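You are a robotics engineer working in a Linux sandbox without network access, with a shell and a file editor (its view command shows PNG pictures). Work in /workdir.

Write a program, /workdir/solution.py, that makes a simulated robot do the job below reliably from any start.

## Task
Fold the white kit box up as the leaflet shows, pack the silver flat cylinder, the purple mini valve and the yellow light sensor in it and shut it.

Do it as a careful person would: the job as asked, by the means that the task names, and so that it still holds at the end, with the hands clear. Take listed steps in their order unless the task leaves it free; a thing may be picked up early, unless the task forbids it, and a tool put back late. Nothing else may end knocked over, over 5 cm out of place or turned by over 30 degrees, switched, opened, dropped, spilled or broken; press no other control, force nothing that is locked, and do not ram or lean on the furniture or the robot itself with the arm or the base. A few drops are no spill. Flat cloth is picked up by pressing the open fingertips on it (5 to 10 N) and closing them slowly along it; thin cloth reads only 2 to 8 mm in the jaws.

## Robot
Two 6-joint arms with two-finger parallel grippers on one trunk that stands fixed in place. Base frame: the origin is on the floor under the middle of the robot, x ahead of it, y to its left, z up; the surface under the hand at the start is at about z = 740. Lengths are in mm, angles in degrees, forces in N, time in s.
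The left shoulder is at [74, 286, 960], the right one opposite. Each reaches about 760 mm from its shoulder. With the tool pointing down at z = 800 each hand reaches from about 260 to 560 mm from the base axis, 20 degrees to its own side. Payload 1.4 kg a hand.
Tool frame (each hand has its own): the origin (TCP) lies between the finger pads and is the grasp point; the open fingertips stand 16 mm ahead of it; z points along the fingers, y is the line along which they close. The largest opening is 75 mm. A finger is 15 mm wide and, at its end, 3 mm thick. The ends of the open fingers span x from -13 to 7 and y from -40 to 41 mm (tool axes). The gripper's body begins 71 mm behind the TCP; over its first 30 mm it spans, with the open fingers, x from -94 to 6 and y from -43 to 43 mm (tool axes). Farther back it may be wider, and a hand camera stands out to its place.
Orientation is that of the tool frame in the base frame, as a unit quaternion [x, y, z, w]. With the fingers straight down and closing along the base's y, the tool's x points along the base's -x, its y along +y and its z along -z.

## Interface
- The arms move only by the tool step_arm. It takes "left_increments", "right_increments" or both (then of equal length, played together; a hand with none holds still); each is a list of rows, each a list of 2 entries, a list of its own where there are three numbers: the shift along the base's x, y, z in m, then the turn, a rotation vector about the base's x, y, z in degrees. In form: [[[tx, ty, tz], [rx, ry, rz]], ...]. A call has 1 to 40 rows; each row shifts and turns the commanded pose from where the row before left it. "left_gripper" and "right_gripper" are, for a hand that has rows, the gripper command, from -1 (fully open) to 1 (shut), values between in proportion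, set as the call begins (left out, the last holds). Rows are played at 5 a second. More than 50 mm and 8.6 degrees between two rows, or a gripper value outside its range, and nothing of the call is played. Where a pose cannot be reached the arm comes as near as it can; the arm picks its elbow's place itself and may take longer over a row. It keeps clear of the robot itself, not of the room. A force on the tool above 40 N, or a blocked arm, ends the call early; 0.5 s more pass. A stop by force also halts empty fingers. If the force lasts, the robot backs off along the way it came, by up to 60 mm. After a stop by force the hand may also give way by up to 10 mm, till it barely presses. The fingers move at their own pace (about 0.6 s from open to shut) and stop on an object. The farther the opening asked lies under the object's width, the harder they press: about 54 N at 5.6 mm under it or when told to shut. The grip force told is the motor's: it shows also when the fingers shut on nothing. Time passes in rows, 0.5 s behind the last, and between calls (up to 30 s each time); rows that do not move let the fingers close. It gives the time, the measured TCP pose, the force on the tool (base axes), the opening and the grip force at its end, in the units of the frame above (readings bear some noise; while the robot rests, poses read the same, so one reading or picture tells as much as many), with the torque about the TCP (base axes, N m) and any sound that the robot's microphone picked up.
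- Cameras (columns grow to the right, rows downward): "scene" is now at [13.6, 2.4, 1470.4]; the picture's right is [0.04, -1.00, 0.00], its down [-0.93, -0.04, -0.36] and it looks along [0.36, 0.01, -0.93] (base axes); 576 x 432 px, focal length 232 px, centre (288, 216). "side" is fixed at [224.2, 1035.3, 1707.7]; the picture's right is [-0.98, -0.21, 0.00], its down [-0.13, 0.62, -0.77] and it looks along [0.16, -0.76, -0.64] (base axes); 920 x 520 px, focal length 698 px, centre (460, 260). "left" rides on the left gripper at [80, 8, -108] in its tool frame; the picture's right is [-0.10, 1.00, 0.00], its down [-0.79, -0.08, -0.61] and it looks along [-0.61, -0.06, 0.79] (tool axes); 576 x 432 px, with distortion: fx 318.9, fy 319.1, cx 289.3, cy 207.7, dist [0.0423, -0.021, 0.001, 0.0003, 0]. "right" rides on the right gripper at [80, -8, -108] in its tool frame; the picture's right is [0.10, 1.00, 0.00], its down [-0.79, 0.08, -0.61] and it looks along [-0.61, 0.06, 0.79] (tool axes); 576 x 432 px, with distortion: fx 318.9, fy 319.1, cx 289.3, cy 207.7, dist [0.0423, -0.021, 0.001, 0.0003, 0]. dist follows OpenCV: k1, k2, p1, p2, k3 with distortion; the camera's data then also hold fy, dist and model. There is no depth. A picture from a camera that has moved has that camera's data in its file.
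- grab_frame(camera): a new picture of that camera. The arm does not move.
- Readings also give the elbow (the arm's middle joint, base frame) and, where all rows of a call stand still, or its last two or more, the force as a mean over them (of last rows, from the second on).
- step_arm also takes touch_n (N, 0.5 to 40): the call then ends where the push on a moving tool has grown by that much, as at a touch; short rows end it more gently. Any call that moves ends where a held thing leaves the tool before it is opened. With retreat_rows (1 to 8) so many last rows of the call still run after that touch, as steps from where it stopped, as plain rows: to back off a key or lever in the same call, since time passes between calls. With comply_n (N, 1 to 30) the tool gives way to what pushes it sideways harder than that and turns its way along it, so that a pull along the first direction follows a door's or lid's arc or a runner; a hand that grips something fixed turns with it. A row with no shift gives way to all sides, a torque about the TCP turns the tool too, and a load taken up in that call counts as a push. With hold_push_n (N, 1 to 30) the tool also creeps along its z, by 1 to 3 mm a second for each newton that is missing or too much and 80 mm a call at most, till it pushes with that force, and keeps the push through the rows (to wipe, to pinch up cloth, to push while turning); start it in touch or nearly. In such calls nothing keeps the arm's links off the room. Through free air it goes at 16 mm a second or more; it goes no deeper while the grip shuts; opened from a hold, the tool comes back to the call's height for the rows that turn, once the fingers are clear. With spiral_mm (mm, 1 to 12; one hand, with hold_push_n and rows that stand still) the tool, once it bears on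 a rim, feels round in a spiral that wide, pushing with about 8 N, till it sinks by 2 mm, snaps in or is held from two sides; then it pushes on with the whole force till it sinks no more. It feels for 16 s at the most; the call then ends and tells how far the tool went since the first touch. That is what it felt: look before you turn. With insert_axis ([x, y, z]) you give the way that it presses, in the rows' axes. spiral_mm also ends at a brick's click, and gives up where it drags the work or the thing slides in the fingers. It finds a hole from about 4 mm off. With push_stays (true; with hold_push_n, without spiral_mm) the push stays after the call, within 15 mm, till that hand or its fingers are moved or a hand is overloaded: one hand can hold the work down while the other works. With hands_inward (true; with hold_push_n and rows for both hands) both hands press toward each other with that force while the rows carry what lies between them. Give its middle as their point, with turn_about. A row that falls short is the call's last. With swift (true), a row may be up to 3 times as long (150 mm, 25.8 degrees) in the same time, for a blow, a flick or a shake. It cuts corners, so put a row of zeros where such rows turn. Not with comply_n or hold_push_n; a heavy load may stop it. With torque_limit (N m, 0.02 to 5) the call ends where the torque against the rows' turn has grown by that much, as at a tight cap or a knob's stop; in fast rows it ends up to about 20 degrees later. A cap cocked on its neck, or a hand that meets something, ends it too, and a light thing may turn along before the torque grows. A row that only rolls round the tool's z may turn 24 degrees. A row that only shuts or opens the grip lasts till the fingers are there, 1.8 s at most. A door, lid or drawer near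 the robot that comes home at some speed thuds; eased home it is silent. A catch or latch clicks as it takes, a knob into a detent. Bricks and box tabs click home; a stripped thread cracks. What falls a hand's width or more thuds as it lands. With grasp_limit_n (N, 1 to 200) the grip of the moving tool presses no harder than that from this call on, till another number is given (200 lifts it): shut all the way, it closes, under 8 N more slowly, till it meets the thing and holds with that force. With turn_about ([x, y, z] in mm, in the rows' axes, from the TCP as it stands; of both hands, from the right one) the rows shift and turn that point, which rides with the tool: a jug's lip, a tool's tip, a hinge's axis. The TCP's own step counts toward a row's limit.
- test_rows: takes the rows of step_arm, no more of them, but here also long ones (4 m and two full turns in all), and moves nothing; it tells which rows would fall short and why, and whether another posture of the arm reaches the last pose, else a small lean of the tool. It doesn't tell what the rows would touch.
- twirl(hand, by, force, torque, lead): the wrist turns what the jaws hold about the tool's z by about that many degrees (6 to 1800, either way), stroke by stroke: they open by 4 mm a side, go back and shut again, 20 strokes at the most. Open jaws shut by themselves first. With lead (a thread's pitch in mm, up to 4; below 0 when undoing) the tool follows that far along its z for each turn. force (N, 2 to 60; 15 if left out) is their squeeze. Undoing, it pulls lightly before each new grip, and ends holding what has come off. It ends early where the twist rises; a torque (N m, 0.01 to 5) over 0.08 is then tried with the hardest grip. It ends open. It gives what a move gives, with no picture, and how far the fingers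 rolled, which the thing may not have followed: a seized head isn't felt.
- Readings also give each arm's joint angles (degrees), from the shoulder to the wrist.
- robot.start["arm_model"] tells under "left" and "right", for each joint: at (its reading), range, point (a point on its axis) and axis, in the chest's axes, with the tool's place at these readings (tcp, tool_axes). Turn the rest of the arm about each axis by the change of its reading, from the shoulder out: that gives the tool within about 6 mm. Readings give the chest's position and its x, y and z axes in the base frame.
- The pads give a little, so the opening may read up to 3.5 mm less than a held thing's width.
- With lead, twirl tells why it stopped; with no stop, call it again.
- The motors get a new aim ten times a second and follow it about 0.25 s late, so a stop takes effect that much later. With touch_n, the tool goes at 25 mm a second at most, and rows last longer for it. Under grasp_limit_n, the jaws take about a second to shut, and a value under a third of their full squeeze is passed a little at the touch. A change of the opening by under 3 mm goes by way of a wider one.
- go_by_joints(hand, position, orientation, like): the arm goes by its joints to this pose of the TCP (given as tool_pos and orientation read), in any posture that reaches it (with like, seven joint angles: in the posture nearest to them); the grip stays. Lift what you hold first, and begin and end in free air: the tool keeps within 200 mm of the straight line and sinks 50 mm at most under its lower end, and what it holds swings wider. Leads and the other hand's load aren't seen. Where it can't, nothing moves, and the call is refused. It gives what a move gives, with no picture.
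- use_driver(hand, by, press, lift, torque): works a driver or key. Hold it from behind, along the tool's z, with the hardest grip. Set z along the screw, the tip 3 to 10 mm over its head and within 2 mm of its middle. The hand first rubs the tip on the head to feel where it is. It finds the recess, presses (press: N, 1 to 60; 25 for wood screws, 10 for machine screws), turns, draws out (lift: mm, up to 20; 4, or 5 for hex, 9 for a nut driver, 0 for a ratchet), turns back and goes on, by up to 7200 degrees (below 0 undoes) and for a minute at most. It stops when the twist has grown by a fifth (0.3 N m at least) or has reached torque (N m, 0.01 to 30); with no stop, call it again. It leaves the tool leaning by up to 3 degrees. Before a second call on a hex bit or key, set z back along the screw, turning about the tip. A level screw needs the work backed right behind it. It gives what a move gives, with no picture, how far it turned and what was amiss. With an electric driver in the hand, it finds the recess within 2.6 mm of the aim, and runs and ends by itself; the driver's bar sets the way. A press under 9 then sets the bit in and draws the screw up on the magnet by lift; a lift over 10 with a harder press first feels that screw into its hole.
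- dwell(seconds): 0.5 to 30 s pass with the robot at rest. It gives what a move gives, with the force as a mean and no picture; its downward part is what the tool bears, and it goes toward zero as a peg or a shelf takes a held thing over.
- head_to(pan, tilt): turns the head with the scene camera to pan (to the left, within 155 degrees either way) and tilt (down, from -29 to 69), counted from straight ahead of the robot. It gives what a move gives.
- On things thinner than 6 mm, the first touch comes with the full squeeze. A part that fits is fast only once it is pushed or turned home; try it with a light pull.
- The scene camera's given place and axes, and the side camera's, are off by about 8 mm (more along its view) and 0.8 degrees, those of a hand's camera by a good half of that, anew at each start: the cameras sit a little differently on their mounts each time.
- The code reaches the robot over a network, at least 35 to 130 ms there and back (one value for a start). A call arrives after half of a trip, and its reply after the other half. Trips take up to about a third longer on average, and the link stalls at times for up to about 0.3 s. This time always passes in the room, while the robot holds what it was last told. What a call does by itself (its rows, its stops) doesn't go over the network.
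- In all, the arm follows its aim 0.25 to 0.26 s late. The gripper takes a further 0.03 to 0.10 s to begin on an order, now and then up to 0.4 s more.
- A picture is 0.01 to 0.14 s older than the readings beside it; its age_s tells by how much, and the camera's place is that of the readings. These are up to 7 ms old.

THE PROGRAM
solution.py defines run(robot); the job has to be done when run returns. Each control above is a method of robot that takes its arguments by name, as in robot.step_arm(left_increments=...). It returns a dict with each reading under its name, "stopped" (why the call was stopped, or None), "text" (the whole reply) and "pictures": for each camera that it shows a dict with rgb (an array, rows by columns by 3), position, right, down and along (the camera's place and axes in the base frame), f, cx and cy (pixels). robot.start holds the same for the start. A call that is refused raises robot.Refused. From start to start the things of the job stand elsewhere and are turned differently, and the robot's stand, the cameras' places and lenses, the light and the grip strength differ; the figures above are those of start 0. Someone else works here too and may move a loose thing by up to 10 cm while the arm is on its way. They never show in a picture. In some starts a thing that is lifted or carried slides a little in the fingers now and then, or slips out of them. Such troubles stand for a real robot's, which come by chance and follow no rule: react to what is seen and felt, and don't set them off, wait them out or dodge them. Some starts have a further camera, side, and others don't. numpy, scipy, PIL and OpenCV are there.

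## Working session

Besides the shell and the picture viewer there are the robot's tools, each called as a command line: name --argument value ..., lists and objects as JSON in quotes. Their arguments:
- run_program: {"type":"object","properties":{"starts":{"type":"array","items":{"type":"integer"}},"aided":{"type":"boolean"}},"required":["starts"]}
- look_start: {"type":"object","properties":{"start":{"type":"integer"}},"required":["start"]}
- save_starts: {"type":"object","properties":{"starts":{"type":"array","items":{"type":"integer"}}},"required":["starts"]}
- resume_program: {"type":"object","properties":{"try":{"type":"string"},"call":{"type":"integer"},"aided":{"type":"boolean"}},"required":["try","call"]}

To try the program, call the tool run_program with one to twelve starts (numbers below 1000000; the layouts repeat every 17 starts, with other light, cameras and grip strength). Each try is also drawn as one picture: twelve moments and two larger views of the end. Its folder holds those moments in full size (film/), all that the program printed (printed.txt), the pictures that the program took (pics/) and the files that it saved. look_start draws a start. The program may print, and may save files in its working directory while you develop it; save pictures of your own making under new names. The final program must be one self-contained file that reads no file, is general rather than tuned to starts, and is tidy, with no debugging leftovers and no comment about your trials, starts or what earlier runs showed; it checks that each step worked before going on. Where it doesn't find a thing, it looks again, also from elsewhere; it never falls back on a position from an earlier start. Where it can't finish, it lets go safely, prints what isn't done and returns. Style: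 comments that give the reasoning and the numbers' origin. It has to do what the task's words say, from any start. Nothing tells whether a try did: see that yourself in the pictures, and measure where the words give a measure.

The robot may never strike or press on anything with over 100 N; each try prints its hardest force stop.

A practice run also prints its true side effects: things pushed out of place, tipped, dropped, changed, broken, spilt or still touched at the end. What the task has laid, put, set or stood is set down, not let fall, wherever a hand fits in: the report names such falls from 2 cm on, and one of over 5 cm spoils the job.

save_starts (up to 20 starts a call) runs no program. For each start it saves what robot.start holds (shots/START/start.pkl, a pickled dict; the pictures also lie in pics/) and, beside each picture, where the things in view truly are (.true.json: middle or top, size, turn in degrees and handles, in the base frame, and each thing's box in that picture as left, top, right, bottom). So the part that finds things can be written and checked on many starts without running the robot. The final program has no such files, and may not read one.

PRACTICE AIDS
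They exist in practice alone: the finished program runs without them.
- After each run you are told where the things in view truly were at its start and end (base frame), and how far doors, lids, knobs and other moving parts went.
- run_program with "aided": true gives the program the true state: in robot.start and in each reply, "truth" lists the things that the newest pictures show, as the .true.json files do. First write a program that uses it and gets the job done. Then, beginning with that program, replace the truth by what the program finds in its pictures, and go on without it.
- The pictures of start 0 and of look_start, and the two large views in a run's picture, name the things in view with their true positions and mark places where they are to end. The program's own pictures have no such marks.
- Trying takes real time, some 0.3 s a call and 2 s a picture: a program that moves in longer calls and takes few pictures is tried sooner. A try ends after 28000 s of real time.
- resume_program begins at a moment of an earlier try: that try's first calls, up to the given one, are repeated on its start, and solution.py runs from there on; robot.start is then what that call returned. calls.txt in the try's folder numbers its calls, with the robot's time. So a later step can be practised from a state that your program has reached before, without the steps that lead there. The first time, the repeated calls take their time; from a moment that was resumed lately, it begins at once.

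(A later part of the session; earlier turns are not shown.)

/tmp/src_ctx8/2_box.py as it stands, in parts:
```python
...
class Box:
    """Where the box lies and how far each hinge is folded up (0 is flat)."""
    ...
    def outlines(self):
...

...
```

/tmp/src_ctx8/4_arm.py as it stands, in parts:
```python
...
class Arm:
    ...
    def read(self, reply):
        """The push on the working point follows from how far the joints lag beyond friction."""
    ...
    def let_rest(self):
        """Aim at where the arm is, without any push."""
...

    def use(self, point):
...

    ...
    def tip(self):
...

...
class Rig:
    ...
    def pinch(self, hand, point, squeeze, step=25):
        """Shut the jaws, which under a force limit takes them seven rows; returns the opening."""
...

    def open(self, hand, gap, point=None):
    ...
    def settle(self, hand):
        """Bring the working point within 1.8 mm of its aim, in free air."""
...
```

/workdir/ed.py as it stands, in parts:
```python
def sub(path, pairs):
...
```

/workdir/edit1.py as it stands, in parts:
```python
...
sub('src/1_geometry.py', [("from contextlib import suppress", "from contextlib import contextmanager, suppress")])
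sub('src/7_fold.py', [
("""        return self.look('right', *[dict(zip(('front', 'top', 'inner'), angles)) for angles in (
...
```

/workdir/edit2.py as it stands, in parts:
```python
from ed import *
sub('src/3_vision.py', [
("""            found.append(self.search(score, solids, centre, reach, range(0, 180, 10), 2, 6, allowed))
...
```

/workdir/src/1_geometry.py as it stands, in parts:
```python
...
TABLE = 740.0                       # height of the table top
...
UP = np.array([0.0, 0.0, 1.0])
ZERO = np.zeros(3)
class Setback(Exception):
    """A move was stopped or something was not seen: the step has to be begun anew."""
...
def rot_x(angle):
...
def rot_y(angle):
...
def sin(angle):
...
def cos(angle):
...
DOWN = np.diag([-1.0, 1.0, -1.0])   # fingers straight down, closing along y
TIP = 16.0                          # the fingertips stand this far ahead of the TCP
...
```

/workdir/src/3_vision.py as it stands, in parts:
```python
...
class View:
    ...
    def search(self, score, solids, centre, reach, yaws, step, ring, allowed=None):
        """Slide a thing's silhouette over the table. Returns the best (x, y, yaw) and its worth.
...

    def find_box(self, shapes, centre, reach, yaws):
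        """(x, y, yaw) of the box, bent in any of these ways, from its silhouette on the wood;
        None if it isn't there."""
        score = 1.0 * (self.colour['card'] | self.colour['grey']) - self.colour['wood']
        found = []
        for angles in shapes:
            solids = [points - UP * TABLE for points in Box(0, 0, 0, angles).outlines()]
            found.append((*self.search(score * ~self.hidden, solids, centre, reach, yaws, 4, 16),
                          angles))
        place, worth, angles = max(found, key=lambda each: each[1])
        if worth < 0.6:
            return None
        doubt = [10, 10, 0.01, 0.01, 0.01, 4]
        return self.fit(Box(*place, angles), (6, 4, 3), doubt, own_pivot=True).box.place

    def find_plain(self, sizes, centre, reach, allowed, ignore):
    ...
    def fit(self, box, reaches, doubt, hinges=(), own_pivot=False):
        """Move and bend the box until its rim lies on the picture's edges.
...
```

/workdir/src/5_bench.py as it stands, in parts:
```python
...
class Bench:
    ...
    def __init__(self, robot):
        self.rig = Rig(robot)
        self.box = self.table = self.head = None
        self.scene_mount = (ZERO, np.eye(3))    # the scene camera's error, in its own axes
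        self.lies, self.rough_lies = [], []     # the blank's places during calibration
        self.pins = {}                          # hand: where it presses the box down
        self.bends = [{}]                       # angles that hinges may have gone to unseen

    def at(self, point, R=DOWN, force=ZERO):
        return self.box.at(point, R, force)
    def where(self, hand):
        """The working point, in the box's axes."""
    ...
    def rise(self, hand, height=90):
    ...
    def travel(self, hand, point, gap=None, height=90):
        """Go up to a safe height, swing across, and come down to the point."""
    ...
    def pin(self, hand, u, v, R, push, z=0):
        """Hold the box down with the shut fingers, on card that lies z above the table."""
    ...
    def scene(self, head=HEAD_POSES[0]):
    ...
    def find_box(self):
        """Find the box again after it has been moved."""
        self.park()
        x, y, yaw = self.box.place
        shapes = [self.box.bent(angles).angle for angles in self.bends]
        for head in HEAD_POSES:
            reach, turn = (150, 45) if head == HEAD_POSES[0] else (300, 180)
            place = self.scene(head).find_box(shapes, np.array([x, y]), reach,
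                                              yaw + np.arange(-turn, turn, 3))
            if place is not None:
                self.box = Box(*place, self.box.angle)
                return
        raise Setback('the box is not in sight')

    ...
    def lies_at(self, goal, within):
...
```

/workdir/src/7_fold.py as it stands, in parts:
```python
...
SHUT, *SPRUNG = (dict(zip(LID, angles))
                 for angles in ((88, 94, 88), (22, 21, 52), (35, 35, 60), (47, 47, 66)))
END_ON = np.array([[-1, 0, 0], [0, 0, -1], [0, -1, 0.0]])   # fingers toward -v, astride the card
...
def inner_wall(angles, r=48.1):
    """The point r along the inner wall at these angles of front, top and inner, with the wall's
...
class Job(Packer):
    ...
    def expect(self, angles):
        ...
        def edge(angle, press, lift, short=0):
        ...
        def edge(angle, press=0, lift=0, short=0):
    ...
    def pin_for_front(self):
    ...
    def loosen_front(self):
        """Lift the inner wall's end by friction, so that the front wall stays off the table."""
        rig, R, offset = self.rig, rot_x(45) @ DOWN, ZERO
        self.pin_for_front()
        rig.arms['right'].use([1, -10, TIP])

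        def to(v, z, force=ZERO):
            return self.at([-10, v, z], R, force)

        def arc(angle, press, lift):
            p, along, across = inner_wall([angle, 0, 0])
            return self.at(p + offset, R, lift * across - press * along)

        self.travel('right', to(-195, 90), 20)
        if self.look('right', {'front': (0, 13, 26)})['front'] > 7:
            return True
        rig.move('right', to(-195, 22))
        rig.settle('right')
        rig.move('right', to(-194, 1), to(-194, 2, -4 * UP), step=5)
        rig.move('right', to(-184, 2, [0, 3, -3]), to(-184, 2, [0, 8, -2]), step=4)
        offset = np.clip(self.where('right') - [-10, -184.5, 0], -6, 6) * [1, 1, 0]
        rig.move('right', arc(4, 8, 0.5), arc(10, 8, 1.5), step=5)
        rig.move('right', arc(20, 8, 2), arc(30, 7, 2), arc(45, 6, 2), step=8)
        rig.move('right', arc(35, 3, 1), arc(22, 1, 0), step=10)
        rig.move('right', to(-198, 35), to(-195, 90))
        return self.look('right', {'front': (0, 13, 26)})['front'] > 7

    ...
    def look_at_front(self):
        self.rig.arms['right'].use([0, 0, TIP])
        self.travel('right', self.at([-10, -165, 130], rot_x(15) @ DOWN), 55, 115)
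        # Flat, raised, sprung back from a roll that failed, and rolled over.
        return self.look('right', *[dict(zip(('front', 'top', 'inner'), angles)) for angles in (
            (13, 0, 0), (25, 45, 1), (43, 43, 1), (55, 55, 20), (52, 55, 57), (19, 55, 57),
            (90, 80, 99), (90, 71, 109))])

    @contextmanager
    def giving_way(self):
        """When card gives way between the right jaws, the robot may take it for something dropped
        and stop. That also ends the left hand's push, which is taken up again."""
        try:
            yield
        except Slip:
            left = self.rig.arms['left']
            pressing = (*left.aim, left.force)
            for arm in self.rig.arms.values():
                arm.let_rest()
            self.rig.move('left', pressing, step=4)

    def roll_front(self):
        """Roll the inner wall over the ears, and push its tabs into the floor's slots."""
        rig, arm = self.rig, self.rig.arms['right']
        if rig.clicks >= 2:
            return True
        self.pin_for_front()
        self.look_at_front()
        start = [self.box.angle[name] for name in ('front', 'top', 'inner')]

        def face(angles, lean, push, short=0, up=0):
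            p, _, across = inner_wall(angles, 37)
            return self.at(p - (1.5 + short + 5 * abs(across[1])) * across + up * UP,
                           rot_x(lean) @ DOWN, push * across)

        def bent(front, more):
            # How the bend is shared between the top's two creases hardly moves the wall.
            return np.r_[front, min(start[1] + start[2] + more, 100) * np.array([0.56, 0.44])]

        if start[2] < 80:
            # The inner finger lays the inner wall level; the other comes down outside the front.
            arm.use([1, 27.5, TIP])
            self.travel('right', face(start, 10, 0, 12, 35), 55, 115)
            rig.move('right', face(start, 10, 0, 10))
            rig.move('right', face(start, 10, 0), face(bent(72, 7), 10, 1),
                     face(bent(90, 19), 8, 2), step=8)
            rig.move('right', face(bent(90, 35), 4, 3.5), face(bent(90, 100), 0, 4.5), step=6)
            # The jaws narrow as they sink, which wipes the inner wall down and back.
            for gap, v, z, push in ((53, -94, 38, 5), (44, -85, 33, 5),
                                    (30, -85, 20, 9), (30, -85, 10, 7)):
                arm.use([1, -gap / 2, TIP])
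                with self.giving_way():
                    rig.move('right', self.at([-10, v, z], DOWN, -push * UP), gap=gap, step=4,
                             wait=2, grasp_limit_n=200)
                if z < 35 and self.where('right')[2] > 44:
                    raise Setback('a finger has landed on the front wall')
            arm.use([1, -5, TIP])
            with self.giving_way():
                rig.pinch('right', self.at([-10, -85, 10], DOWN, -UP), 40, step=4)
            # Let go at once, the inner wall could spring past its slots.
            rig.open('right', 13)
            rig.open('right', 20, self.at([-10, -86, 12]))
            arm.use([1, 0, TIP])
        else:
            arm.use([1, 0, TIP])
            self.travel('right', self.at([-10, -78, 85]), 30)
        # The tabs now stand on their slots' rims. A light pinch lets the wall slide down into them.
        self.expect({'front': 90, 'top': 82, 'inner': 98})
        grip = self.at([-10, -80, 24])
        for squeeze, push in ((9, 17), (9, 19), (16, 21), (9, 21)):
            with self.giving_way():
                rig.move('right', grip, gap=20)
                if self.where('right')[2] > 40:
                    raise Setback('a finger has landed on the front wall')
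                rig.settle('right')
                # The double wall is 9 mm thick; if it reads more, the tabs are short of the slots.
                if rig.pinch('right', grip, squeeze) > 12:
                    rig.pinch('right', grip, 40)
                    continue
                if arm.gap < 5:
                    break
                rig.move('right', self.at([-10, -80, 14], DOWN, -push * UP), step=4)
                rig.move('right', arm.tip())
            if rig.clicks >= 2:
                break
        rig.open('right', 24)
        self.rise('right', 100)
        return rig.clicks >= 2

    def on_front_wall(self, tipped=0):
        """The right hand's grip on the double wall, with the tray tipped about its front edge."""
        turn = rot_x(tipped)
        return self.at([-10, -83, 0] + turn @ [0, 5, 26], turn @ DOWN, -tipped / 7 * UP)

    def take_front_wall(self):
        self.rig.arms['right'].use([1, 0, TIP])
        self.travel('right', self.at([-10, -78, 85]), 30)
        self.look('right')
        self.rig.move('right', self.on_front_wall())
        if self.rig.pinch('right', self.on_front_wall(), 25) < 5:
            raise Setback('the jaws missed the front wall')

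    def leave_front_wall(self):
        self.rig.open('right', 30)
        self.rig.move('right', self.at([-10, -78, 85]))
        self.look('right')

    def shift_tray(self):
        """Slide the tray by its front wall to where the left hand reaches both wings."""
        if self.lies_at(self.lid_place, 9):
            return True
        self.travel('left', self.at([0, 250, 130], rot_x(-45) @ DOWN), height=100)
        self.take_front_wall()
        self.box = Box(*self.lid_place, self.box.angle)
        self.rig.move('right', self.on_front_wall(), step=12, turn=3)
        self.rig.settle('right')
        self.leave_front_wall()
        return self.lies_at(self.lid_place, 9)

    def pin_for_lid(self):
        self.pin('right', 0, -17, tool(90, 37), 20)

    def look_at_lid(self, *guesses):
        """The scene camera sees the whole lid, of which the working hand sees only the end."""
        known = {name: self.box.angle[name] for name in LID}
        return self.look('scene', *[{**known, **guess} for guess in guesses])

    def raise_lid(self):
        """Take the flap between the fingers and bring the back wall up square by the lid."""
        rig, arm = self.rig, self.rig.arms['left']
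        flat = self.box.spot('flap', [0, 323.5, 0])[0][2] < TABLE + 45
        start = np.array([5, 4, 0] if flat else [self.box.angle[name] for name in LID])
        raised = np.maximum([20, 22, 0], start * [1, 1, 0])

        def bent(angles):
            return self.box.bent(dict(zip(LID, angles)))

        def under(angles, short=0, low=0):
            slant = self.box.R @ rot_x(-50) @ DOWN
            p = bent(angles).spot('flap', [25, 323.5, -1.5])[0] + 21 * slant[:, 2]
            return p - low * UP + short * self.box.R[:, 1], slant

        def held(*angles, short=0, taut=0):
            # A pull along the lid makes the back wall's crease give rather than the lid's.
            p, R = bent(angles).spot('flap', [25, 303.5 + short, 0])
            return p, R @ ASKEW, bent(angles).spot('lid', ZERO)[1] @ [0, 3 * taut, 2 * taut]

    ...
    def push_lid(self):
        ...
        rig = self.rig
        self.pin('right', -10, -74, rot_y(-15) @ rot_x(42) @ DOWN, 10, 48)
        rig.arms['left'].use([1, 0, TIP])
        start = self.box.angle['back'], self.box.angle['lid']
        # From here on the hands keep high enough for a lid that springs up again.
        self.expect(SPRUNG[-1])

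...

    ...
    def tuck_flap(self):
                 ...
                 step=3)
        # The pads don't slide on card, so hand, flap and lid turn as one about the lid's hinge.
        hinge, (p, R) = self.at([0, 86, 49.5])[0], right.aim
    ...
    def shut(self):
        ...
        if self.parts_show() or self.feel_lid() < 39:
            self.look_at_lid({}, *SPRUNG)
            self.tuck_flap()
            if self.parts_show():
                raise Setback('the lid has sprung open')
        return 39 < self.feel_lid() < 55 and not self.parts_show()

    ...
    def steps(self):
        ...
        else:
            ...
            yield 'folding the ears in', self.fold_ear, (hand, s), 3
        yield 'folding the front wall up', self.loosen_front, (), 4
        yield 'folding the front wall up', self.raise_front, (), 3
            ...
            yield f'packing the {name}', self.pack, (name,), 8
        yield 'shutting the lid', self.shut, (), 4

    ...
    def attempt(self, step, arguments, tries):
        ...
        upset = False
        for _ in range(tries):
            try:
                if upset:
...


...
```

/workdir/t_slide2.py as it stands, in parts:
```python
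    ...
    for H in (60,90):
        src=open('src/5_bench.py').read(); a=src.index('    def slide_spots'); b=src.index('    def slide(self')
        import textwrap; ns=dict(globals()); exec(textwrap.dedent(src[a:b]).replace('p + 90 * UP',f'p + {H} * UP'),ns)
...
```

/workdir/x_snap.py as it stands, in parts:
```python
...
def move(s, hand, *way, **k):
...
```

View /workdir/v/a.png

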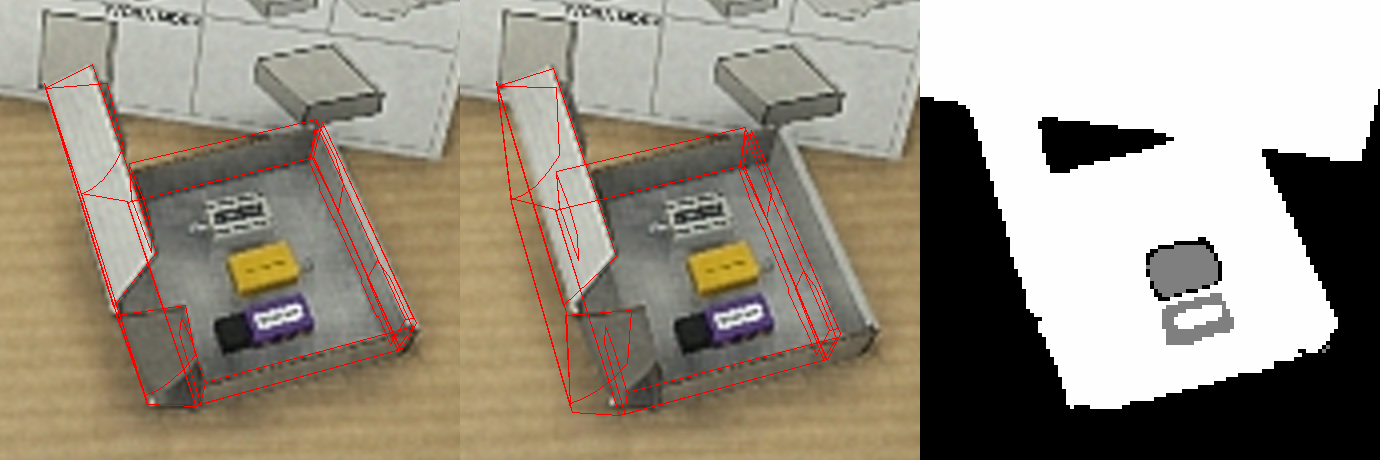

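```bash
cd /workdir && export OMP_NUM_THREADS=1 && rm -rf src_071 && cp -r src src_071 && python3 - <<'E'
from ed import *
sub('src/3_vision.py',[('''    def find_box(self, shapes, centre, reach, yaws):
        """(x, y, yaw) of the box, bent in any of these ways, from its silhouette on the wood;
        None if it isn't there."""
        score = 1.0 * (self.colour['card'] | self.colour['grey']) - self.colour['wood']
        found = []
        for angles in shapes:
            solids = [points - UP * TABLE for points in Box(0, 0, 0, angles).outlines()]
            found.append((*self.search(score * ~self.hidden, solids, centre, reach, yaws, 4, 16),
                          angles))
        place, worth, angles = max(found, key=lambda each: each[1])
        if worth < 0.6:
            return None
        doubt = [10, 10, 0.01, 0.01, 0.01, 4]
        return self.fit(Box(*place, angles), (6, 4, 3), doubt, own_pivot=True).box.place
''','''    def find_box(self, shapes, centre, reach, yaws, hinges=(), last_seen=()):
        """(x, y, yaw) of the box, bent in any of these ways; None if it isn't there.

        Its silhouette on the wood proposes places. A smaller shape also fits inside a larger one's
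        silhouette, so the edges decide, with the doubtful hinges left free.
        """
        score = 1.0 * (self.colour['card'] | self.colour['grey']) - self.colour['wood']
        doubt, fits = [10, 10, 0.01, 0.01, 0.01, 4] + [8] * len(hinges), []
        for angles in shapes:
            solids = [points - UP * TABLE for points in Box(0, 0, 0, angles).outlines()]
            place, worth = self.search(score * ~self.hidden, solids, centre, reach, yaws, 4, 16)
            if worth > 0.6:
                fits += [self.fit(Box(*each, angles), (6, 4, 3), doubt, hinges, own_pivot=True)
                         for each in (place, *last_seen)]
        return max(fits, key=lambda each: each.support).box.place if fits else None
''')])
sub('src/5_bench.py',[('''        x, y, yaw = self.box.place
        shapes = [self.box.bent(angles).angle for angles in self.bends]
''','''        last, hinges = self.box.place, list(self.bends[0])
        shapes = [self.box.bent(angles).angle for angles in self.bends]
'''),('''            place = self.scene(head).find_box(shapes, np.array([x, y]), reach,
                                              yaw + np.arange(-turn, turn, 3))
''','''            yaws = last[2] + np.arange(-turn, turn, 3)
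            place = self.scene(head).find_box(shapes, last[:2], reach, yaws, hinges, [last])
'''),('''# angles that hinges may have gone to unseen
''','''# angles that hinges may have gone to unseen
        self.tried = 0                          # earlier tries of the step at hand
''')])
s=open('src/7_fold.py').read()
a,b=s.index('    @contextmanager'),s.index('    def on_front_wall')
s=s[:a]+'''    @contextmanager
    def giving_way(self):
        """When card gives way between the right jaws, the robot may take it for something dropped
        and stop. That also ends the left hand's push, which is taken up again."""
        try:
            yield
        except Slip:
            left = self.rig.arms['left']
            pressing = (*left.aim, left.force)
            for _ in range(3):
                for arm in self.rig.arms.values():
                    arm.let_rest()
                with suppress(Slip):
                    self.rig.move('left', pressing, step=4)
                    return
            raise

    def level_inner_wall(self, start):
        """The inner finger lays the inner wall level; the other comes down outside the front."""
        rig = self.rig
        rig.arms['right'].use([1, 27.5, TIP])

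        def face(angles, lean, push, short=0, up=0):
            p, _, across = inner_wall(angles, 37)
            return self.at(p - (1.5 + short + 5 * abs(across[1])) * across + up * UP,
                           rot_x(lean) @ DOWN, push * across)

        def bent(front, more):
            # How the bend is shared between the top's two creases hardly moves the wall.
            return np.r_[front, min(start[1] + start[2] + more, 100) * np.array([0.56, 0.44])]

        self.travel('right', face(start, 10, 0, 12, 35), 55, 115)
        rig.move('right', face(start, 10, 0, 10))
        rig.move('right', face(start, 10, 0), face(bent(72, 7), 10, 1), face(bent(90, 19), 8, 2),
                 step=8)
        rig.move('right', face(bent(90, 35), 4, 3.5), face(bent(90, 100), 0, 4.5), step=6)

    def lift_front_wall(self, start):
        """Sprung back from a roll, the inner wall is too level to push on. The outer finger lifts
        the front wall instead, while the inner one passes over the inner wall's end."""
        rig, arm = self.rig, self.rig.arms['right']
        arm.use([1, -37.5, TIP])

        def outside(angle, push, short=0, up=0):
            along, across = np.array([[0, -cos(angle), sin(angle)], [0, sin(angle), cos(angle)]])
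            p = [-10, -81.5 - short, 1.5 + up] + 40 * along - 3 * across
            return self.at(p, rot_x(max(25, 80 - angle)) @ DOWN, push * across)

        self.travel('right', outside(start, 0, 25, 45), 75, 115)
        rig.move('right', outside(start, 0, 25), outside(start, 0, 8), step=12)
        rig.move('right', *[outside(a, 2.5) for a in np.linspace(start, 90, 5)], step=6)
        arm.use([1, -26.5, TIP])
        rig.move('right', outside(90, 2.5), gap=53, wait=2)
        rig.move('right', self.at([-10, -87, 41], DOWN, [0, 1.5, -2]), step=4)

    def wipe_inner_wall(self):
        """The jaws narrow as they sink, which wipes the inner wall down and back."""
        for gap, v, z, push in ((53, -94, 38, 5), (44, -85, 33, 5), (30, -85, 20, 9),
                                (30, -85, 10, 7)):
            self.rig.arms['right'].use([1, -gap / 2, TIP])
            with self.giving_way():
                self.rig.move('right', self.at([-10, v, z], DOWN, -push * UP), gap=gap, step=4,
                              wait=2, grasp_limit_n=200)
            if z < 35 and (self.where('right')[2] > 44 or self.where('right')[1] < -98):
                raise Setback('the jaws have not come astride the front wall')

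    def close_inner_wall(self):
        """Pinch the inner wall flat on the ears, low down, where the jaws have a long lever.

        Returns whether the jaws came to the double wall's 9 mm; a finger may stick higher up.
        """
        rig, arm = self.rig, self.rig.arms['right']
        arm.use([1, -5, TIP])
        with self.giving_way():
            if rig.pinch('right', self.at([-10, -85, 10], DOWN, -UP), 40, step=4) < 5:
                raise Setback('the jaws missed the front wall')
        closed = arm.gap < 11
        # Let go at once, the inner wall could spring past its slots.
        with self.giving_way():
            rig.open('right', max(13, arm.gap + 4))
        with self.giving_way():
            rig.open('right', 20, self.at([-10, -86, 12]))
        return closed

    def seat_tabs(self):
        """The tabs stand on their slots' rims. A light pinch lets the wall slide down into them."""
        rig, arm, grip = self.rig, self.rig.arms['right'], self.at([-10, -80, 24])
        arm.use([1, 0, TIP])
        for squeeze, push in ((9, 17), (9, 19), (16, 21), (9, 21)):
            with self.giving_way():
                rig.move('right', grip, gap=20)
                rig.settle('right')
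                # If the wall reads thicker than it is, the tabs are short of the slots.
                if rig.pinch('right', grip, squeeze) > 12:
                    break
                rig.move('right', self.at([-10, -80, 14], DOWN, -push * UP), step=4)
                rig.move('right', arm.tip())
            if rig.clicks >= 2:
                return
        rig.open('right', 20, grip)
        rig.move('right', self.at([-10, -81, 12]), step=6)

    def roll_front(self):
        """Roll the inner wall over the ears, and push its two tabs home in the floor's slots."""
        rig = self.rig
        if rig.clicks >= 2:
            return True
        self.pin_for_front()
        self.look_at_front()
        start = [self.box.angle[name] for name in ('front', 'top', 'inner')]
        if start[2] < 80:
            if start[1] + start[2] < 90:
                self.level_inner_wall(start)
            else:
                self.lift_front_wall(start[0])
            self.wipe_inner_wall()
        else:
            rig.arms['right'].use([1, 0, TIP])
            self.travel('right', self.at([-10, -78, 85]), 30)
            rig.move('right', self.at([-10, -78, 12]), step=10)
            if self.where('right')[2] > 40:
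                raise Setback('a finger has landed on the front wall')
        self.expect({'front': 90, 'top': 82, 'inner': 98})
        # Unlocked, the walls spring apart once the jaws are gone, so these stay and try again.
        for _ in range(6):
            if rig.clicks < 2 and self.close_inner_wall():
                self.seat_tabs()
        rig.open('right', max(24, rig.arms['right'].gap + 10))
        self.rise('right', 100)
        return rig.clicks >= 2

'''+s[b:]
open('src/7_fold.py','w').write(s)
sub('src/7_fold.py',[('''        """Lift the inner wall's end by friction, so that the front wall stays off the table."""
        rig, R, offset = self.rig, rot_x(45) @ DOWN, ZERO
''','''        """Lift the inner wall's end by friction, so that the front wall stays off the table.

        Leaning 30 degrees, the fingertip's corner meets the middle of the card's 3 mm edge. Leaning
        45, it wedges under an edge that a first stroke has left a little off the table.
        """
        rig, R, offset = self.rig, rot_x(45 if self.tried % 2 else 30) @ DOWN, ZERO
'''),
('''        self.pin('right', -10, -74, rot_y(-15) @ rot_x(42) @ DOWN, 10, 48)
''','''        self.pin('right', -10, -74, rot_y(-15) @ rot_x(42) @ DOWN, 10, 48)
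        if abs(self.where('right')[2] - 52) > 10:
            raise Setback('the fingers have missed the top of the front wall')
'''),
('''        # The pads don't slide on card, so hand''','''        if self.where('right')[1] > -38:
            raise Setback('the flap does not hold the hand back')
        # The pads don't slide on card, so hand'''),
('''            self.look_at_lid({}, *SPRUNG)
''','''            self.look_at_lid({}, *SPRUNG)
            # Farther than this from its place, the box leaves the hands no room behind it.
            if not self.lies_at(self.lid_place, 27):
                self.shift_tray()
'''),
("(35, 35, 60), (47, 47, 66)))","(37, 40, 56), (47, 47, 66)))"),
("self.loosen_front, (), 4","self.loosen_front, (), 8"),
("self.shut, (), 4","self.shut, (), 6"),
("        for _ in range(tries):\n","        for self.tried in range(tries):\n"),
])
E
awk 'length>100' src/*.py; python3 t99.py; grep -h "shut/tuck_flap.* r\[.* 5[0-9]\] .*F\[.* -\(8\|9\|1[0-9]\)\] g0" runs/07[02]_*/log.txt | grep -o " r\[[^]]*\]" | tr -d '\n'; echo; grep -h "tuck_flap.* r\[.* 8[0-9]\] .*F\[-\?[0-9] \(7\|8\|9\|10\) " runs/07[02]_*/log.txt | grep -o " r\[[^]]*\]" | tr -d '\n'; echo; grep -h "roll_front:186[89]" runs/07[02]_*/log.txt | grep -o " r\[[^]]*\]" | awk '{print $2}' | sort -n | uniq -c | tr '\n' ' '
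```

```text
[ 413.1 -106.4   15.6] [24, 20, 58]
find [ 413.2 -106.4   15.8]
look [ 413.6 -106.2   15.8] [39, 43, 53]
find [ 447.  -133.8   23.8]
look [ 446.9 -133.7   23.8] [36, 39, 57]
find [ 446.9 -133.8   23.9]
look [ 446.9 -133.7   23.9] [36, 39, 57]
 r[-11 -75 52] r[-9 -74 54] r[-10 -75 54] r[-9 -75 54] r[-13 -74 53] r[-12 -74 55] r[-13 -70 52] r[-10 -73 54] r[-12 -72 53] r[-14 -72 53] r[-10 -76 54] r[-12 -73 53] r[-12 -73 52] r[-10 -75 54] r[-11 -75 54] r[-13 -72 52] r[-14 -73 54] r[-9 -72 51] r[-10 -75 53] r[-15 -73 51] r[-12 -72 52] r[-13 -73 54] r[-9 -74 52]
 r[0 -54 83] r[-2 -55 81] r[-2 -54 82] r[-3 -61 81] r[0 -58 82] r[-2 -59 82] r[-2 -60 82] r[-1 -56 81] r[-1 -59 83] r[-1 -60 80] r[-2 -58 82] r[0 -61 81] r[-3 -59 81] r[0 -54 83] r[0 -55 82] r[-2 -55 82] r[0 -58 81] r[-2 -55 82] r[-1 -60 83] r[0 -58 83] r[-2 -56 83] r[1 -55 82]
      1 -130       1 -120       1 -119       1 -117       1 -107       1 -105       2 -101       1 -98       1 -97       2 -96       2 -95       4 -94       6 -93       6 -92       2 -91       1 -90       1 -87      10 -86      14 -85      20 -84      16 -83      13 -82 
```

```bash
cd /workdir && ls && ls src src_071 && wc -l src/*.py && diff -r src src_071 | head -400
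```

```text
__pycache__
arm.py
build
cal.py
calib_outline.py
cam.py
common.py
crop.py
dev.py
dry.py
dv.py
e.py
e_ears.py
ed.py
edit1.py
edit2.py
edit3.py
ends
errfit.py
errfit2.py
ev.py
evp.py
hingefit.py
hooks.py
kin.py
last
lastframes.py
lg
lookstat.py
meet.py
meetfit.py
meetfit2.py
mk
model.py
mont.py
old
ov.py
pics
runs
shots
shutlook.py
sm
solution.py
src
src_071
start0
steps.py
sweep.py
t.py
t2.py
t3.py
t4.py
t5.py
t57.py
t57b.py
t57c.py
t57d.py
t57e.py
t6.py
t7.py
t99.py
t99b.py
t_find.py
t_slide.py
t_slide2.py
v
vis.py
x_snap.py
src:
1_geometry.py
2_box.py
3_vision.py
4_arm.py
5_bench.py
6_parts.py
7_fold.py

src_071:
1_geometry.py
2_box.py
3_vision.py
4_arm.py
5_bench.py
6_parts.py
7_fold.py
   160 src/1_geometry.py
   150 src/2_box.py
   298 src/3_vision.py
   386 src/4_arm.py
   296 src/5_bench.py
   261 src/6_parts.py
   791 src/7_fold.py
  2342 total
diff -r src/3_vision.py src_071/3_vision.py
105,110c105,107
<     def find_box(self, shapes, centre, reach, yaws, hinges=(), last_seen=()):
<         """(x, y, yaw) of the box, bent in any of these ways; None if it isn't there.
< 
<         Its silhouette on the wood proposes places. A smaller shape also fits inside a larger one's
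<         silhouette, so the edges decide, with the doubtful hinges left free.
<         """
---
>     def find_box(self, shapes, centre, reach, yaws):
>         """(x, y, yaw) of the box, bent in any of these ways, from its silhouette on the wood;
>         None if it isn't there."""
112c109
<         doubt, fits = [10, 10, 0.01, 0.01, 0.01, 4] + [8] * len(hinges), []
---
>         found = []
115,119c112,118
<             place, worth = self.search(score * ~self.hidden, solids, centre, reach, yaws, 4, 16)
<             if worth > 0.6:
<                 fits += [self.fit(Box(*each, angles), (6, 4, 3), doubt, hinges, own_pivot=True)
<                          for each in (place, *last_seen)]
<         return max(fits, key=lambda each: each.support).box.place if fits else None
---
>             found.append((*self.search(score * ~self.hidden, solids, centre, reach, yaws, 4, 16),
>                           angles))
>         place, worth, angles = max(found, key=lambda each: each[1])
>         if worth < 0.6:
>             return None
>         doubt = [10, 10, 0.01, 0.01, 0.01, 4]
>         return self.fit(Box(*place, angles), (6, 4, 3), doubt, own_pivot=True).box.place
diff -r src/5_bench.py src_071/5_bench.py
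22d21
<         self.tried = 0                          # earlier tries of the step at hand
131c130
<         last, hinges = self.box.place, list(self.bends[0])
---
>         x, y, yaw = self.box.place
135,136c134,135
<             yaws = last[2] + np.arange(-turn, turn, 3)
<             place = self.scene(head).find_box(shapes, last[:2], reach, yaws, hinges, [last])
---
>             place = self.scene(head).find_box(shapes, np.array([x, y]), reach,
>                                               yaw + np.arange(-turn, turn, 3))
diff -r src/7_fold.py src_071/7_fold.py
12c12
<                  for angles in ((88, 94, 88), (22, 21, 52), (37, 40, 56), (47, 47, 66)))
---
>                  for angles in ((88, 94, 88), (22, 21, 52), (35, 35, 60), (47, 47, 66)))
214,219c214,215
<         """Lift the inner wall's end by friction, so that the front wall stays off the table.
< 
<         Leaning 30 degrees, the fingertip's corner meets the middle of the card's 3 mm edge. Leaning
<         45, it wedges under an edge that a first stroke has left a little off the table.
<         """
<         rig, R, offset = self.rig, rot_x(45 if self.tried % 2 else 30) @ DOWN, ZERO
---
>         """Lift the inner wall's end by friction, so that the front wall stays off the table."""
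>         rig, R, offset = self.rig, rot_x(45) @ DOWN, ZERO
289,295c285,287
<             for _ in range(3):
<                 for arm in self.rig.arms.values():
<                     arm.let_rest()
<                 with suppress(Slip):
<                     self.rig.move('left', pressing, step=4)
<                     return
<             raise
---
>             for arm in self.rig.arms.values():
>                 arm.let_rest()
>             self.rig.move('left', pressing, step=4)
297,300c289,296
<     def level_inner_wall(self, start):
<         """The inner finger lays the inner wall level; the other comes down outside the front."""
<         rig = self.rig
<         rig.arms['right'].use([1, 27.5, TIP])
---
>     def roll_front(self):
>         """Roll the inner wall over the ears, and push its tabs into the floor's slots."""
>         rig, arm = self.rig, self.rig.arms['right']
>         if rig.clicks >= 2:
>             return True
>         self.pin_for_front()
>         self.look_at_front()
>         start = [self.box.angle[name] for name in ('front', 'top', 'inner')]
311,339c307,324
<         self.travel('right', face(start, 10, 0, 12, 35), 55, 115)
<         rig.move('right', face(start, 10, 0, 10))
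<         rig.move('right', face(start, 10, 0), face(bent(72, 7), 10, 1), face(bent(90, 19), 8, 2),
<                  step=8)
<         rig.move('right', face(bent(90, 35), 4, 3.5), face(bent(90, 100), 0, 4.5), step=6)
< 
<     def lift_front_wall(self, start):
<         """Sprung back from a roll, the inner wall is too level to push on. The outer finger lifts
<         the front wall instead, while the inner one passes over the inner wall's end."""
<         rig, arm = self.rig, self.rig.arms['right']
<         arm.use([1, -37.5, TIP])
< 
<         def outside(angle, push, short=0, up=0):
<             along, across = np.array([[0, -cos(angle), sin(angle)], [0, sin(angle), cos(angle)]])
<             p = [-10, -81.5 - short, 1.5 + up] + 40 * along - 3 * across
<             return self.at(p, rot_x(max(25, 80 - angle)) @ DOWN, push * across)
< 
<         self.travel('right', outside(start, 0, 25, 45), 75, 115)
<         rig.move('right', outside(start, 0, 25), outside(start, 0, 8), step=12)
<         rig.move('right', *[outside(a, 2.5) for a in np.linspace(start, 90, 5)], step=6)
<         arm.use([1, -26.5, TIP])
<         rig.move('right', outside(90, 2.5), gap=53, wait=2)
<         rig.move('right', self.at([-10, -87, 41], DOWN, [0, 1.5, -2]), step=4)
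< 
<     def wipe_inner_wall(self):
<         """The jaws narrow as they sink, which wipes the inner wall down and back."""
<         for gap, v, z, push in ((53, -94, 38, 5), (44, -85, 33, 5), (30, -85, 20, 9),
<                                 (30, -85, 10, 7)):
<             self.rig.arms['right'].use([1, -gap / 2, TIP])
---
>         if start[2] < 80:
>             # The inner finger lays the inner wall level; the other comes down outside the front.
>             arm.use([1, 27.5, TIP])
>             self.travel('right', face(start, 10, 0, 12, 35), 55, 115)
>             rig.move('right', face(start, 10, 0, 10))
>             rig.move('right', face(start, 10, 0), face(bent(72, 7), 10, 1),
>                      face(bent(90, 19), 8, 2), step=8)
>             rig.move('right', face(bent(90, 35), 4, 3.5), face(bent(90, 100), 0, 4.5), step=6)
>             # The jaws narrow as they sink, which wipes the inner wall down and back.
>             for gap, v, z, push in ((53, -94, 38, 5), (44, -85, 33, 5),
>                                     (30, -85, 20, 9), (30, -85, 10, 7)):
>                 arm.use([1, -gap / 2, TIP])
>                 with self.giving_way():
>                     rig.move('right', self.at([-10, v, z], DOWN, -push * UP), gap=gap, step=4,
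>                              wait=2, grasp_limit_n=200)
>                 if z < 35 and self.where('right')[2] > 44:
>                     raise Setback('a finger has landed on the front wall')
>             arm.use([1, -5, TIP])
341,360c326,328
<                 self.rig.move('right', self.at([-10, v, z], DOWN, -push * UP), gap=gap, step=4,
<                               wait=2, grasp_limit_n=200)
<             if z < 35 and (self.where('right')[2] > 44 or self.where('right')[1] < -98):
<                 raise Setback('the jaws have not come astride the front wall')
< 
<     def close_inner_wall(self):
<         """Pinch the inner wall flat on the ears, low down, where the jaws have a long lever.
< 
<         Returns whether the jaws came to the double wall's 9 mm; a finger may stick higher up.
<         """
<         rig, arm = self.rig, self.rig.arms['right']
<         arm.use([1, -5, TIP])
<         with self.giving_way():
<             if rig.pinch('right', self.at([-10, -85, 10], DOWN, -UP), 40, step=4) < 5:
<                 raise Setback('the jaws missed the front wall')
<         closed = arm.gap < 11
<         # Let go at once, the inner wall could spring past its slots.
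<         with self.giving_way():
<             rig.open('right', max(13, arm.gap + 4))
<         with self.giving_way():
---
>                 rig.pinch('right', self.at([-10, -85, 10], DOWN, -UP), 40, step=4)
>             # Let go at once, the inner wall could spring past its slots.
>             rig.open('right', 13)
362,367c330,336
<         return closed
< 
<     def seat_tabs(self):
<         """The tabs stand on their slots' rims. A light pinch lets the wall slide down into them."""
<         rig, arm, grip = self.rig, self.rig.arms['right'], self.at([-10, -80, 24])
<         arm.use([1, 0, TIP])
---
>             arm.use([1, 0, TIP])
>         else:
>             arm.use([1, 0, TIP])
>             self.travel('right', self.at([-10, -78, 85]), 30)
>         # The tabs now stand on their slots' rims. A light pinch lets the wall slide down into them.
>         self.expect({'front': 90, 'top': 82, 'inner': 98})
>         grip = self.at([-10, -80, 24])
370a340,341
>                 if self.where('right')[2] > 40:
>                     raise Setback('a finger has landed on the front wall')
372c343
<                 # If the wall reads thicker than it is, the tabs are short of the slots.
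---
>                 # The double wall is 9 mm thick; if it reads more, the tabs are short of the slots.
373a345,347
>                     rig.pinch('right', grip, 40)
>                     continue
>                 if arm.gap < 5:
378,407c352,353
<                 return
<         rig.open('right', 20, grip)
<         rig.move('right', self.at([-10, -81, 12]), step=6)
< 
<     def roll_front(self):
<         """Roll the inner wall over the ears, and push its two tabs home in the floor's slots."""
<         rig = self.rig
<         if rig.clicks >= 2:
<             return True
<         self.pin_for_front()
<         self.look_at_front()
<         start = [self.box.angle[name] for name in ('front', 'top', 'inner')]
<         if start[2] < 80:
<             if start[1] + start[2] < 90:
<                 self.level_inner_wall(start)
<             else:
<                 self.lift_front_wall(start[0])
<             self.wipe_inner_wall()
<         else:
<             rig.arms['right'].use([1, 0, TIP])
<             self.travel('right', self.at([-10, -78, 85]), 30)
<             rig.move('right', self.at([-10, -78, 12]), step=10)
<             if self.where('right')[2] > 40:
<                 raise Setback('a finger has landed on the front wall')
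<         self.expect({'front': 90, 'top': 82, 'inner': 98})
<         # Unlocked, the walls spring apart once the jaws are gone, so these stay and try again.
<         for _ in range(6):
<             if rig.clicks < 2 and self.close_inner_wall():
<                 self.seat_tabs()
<         rig.open('right', max(24, rig.arms['right'].gap + 10))
---
>                 break
>         rig.open('right', 24)
564,565d509
<         if abs(self.where('right')[2] - 52) > 10:
<             raise Setback('the fingers have missed the top of the front wall')
623,624d566
<         if self.where('right')[1] > -38:
<             raise Setback('the flap does not hold the hand back')
670,672d611
<             # Farther than this from its place, the box leaves the hands no room behind it.
<             if not self.lies_at(self.lid_place, 27):
<                 self.shift_tray()
720c659
<         yield 'folding the front wall up', self.loosen_front, (), 8
---
>         yield 'folding the front wall up', self.loosen_front, (), 4
730c669
<         yield 'shutting the lid', self.shut, (), 6
---
>         yield 'shutting the lid', self.shut, (), 4
766c705
<         for self.tried in range(tries):
---
>         for _ in range(tries):
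```

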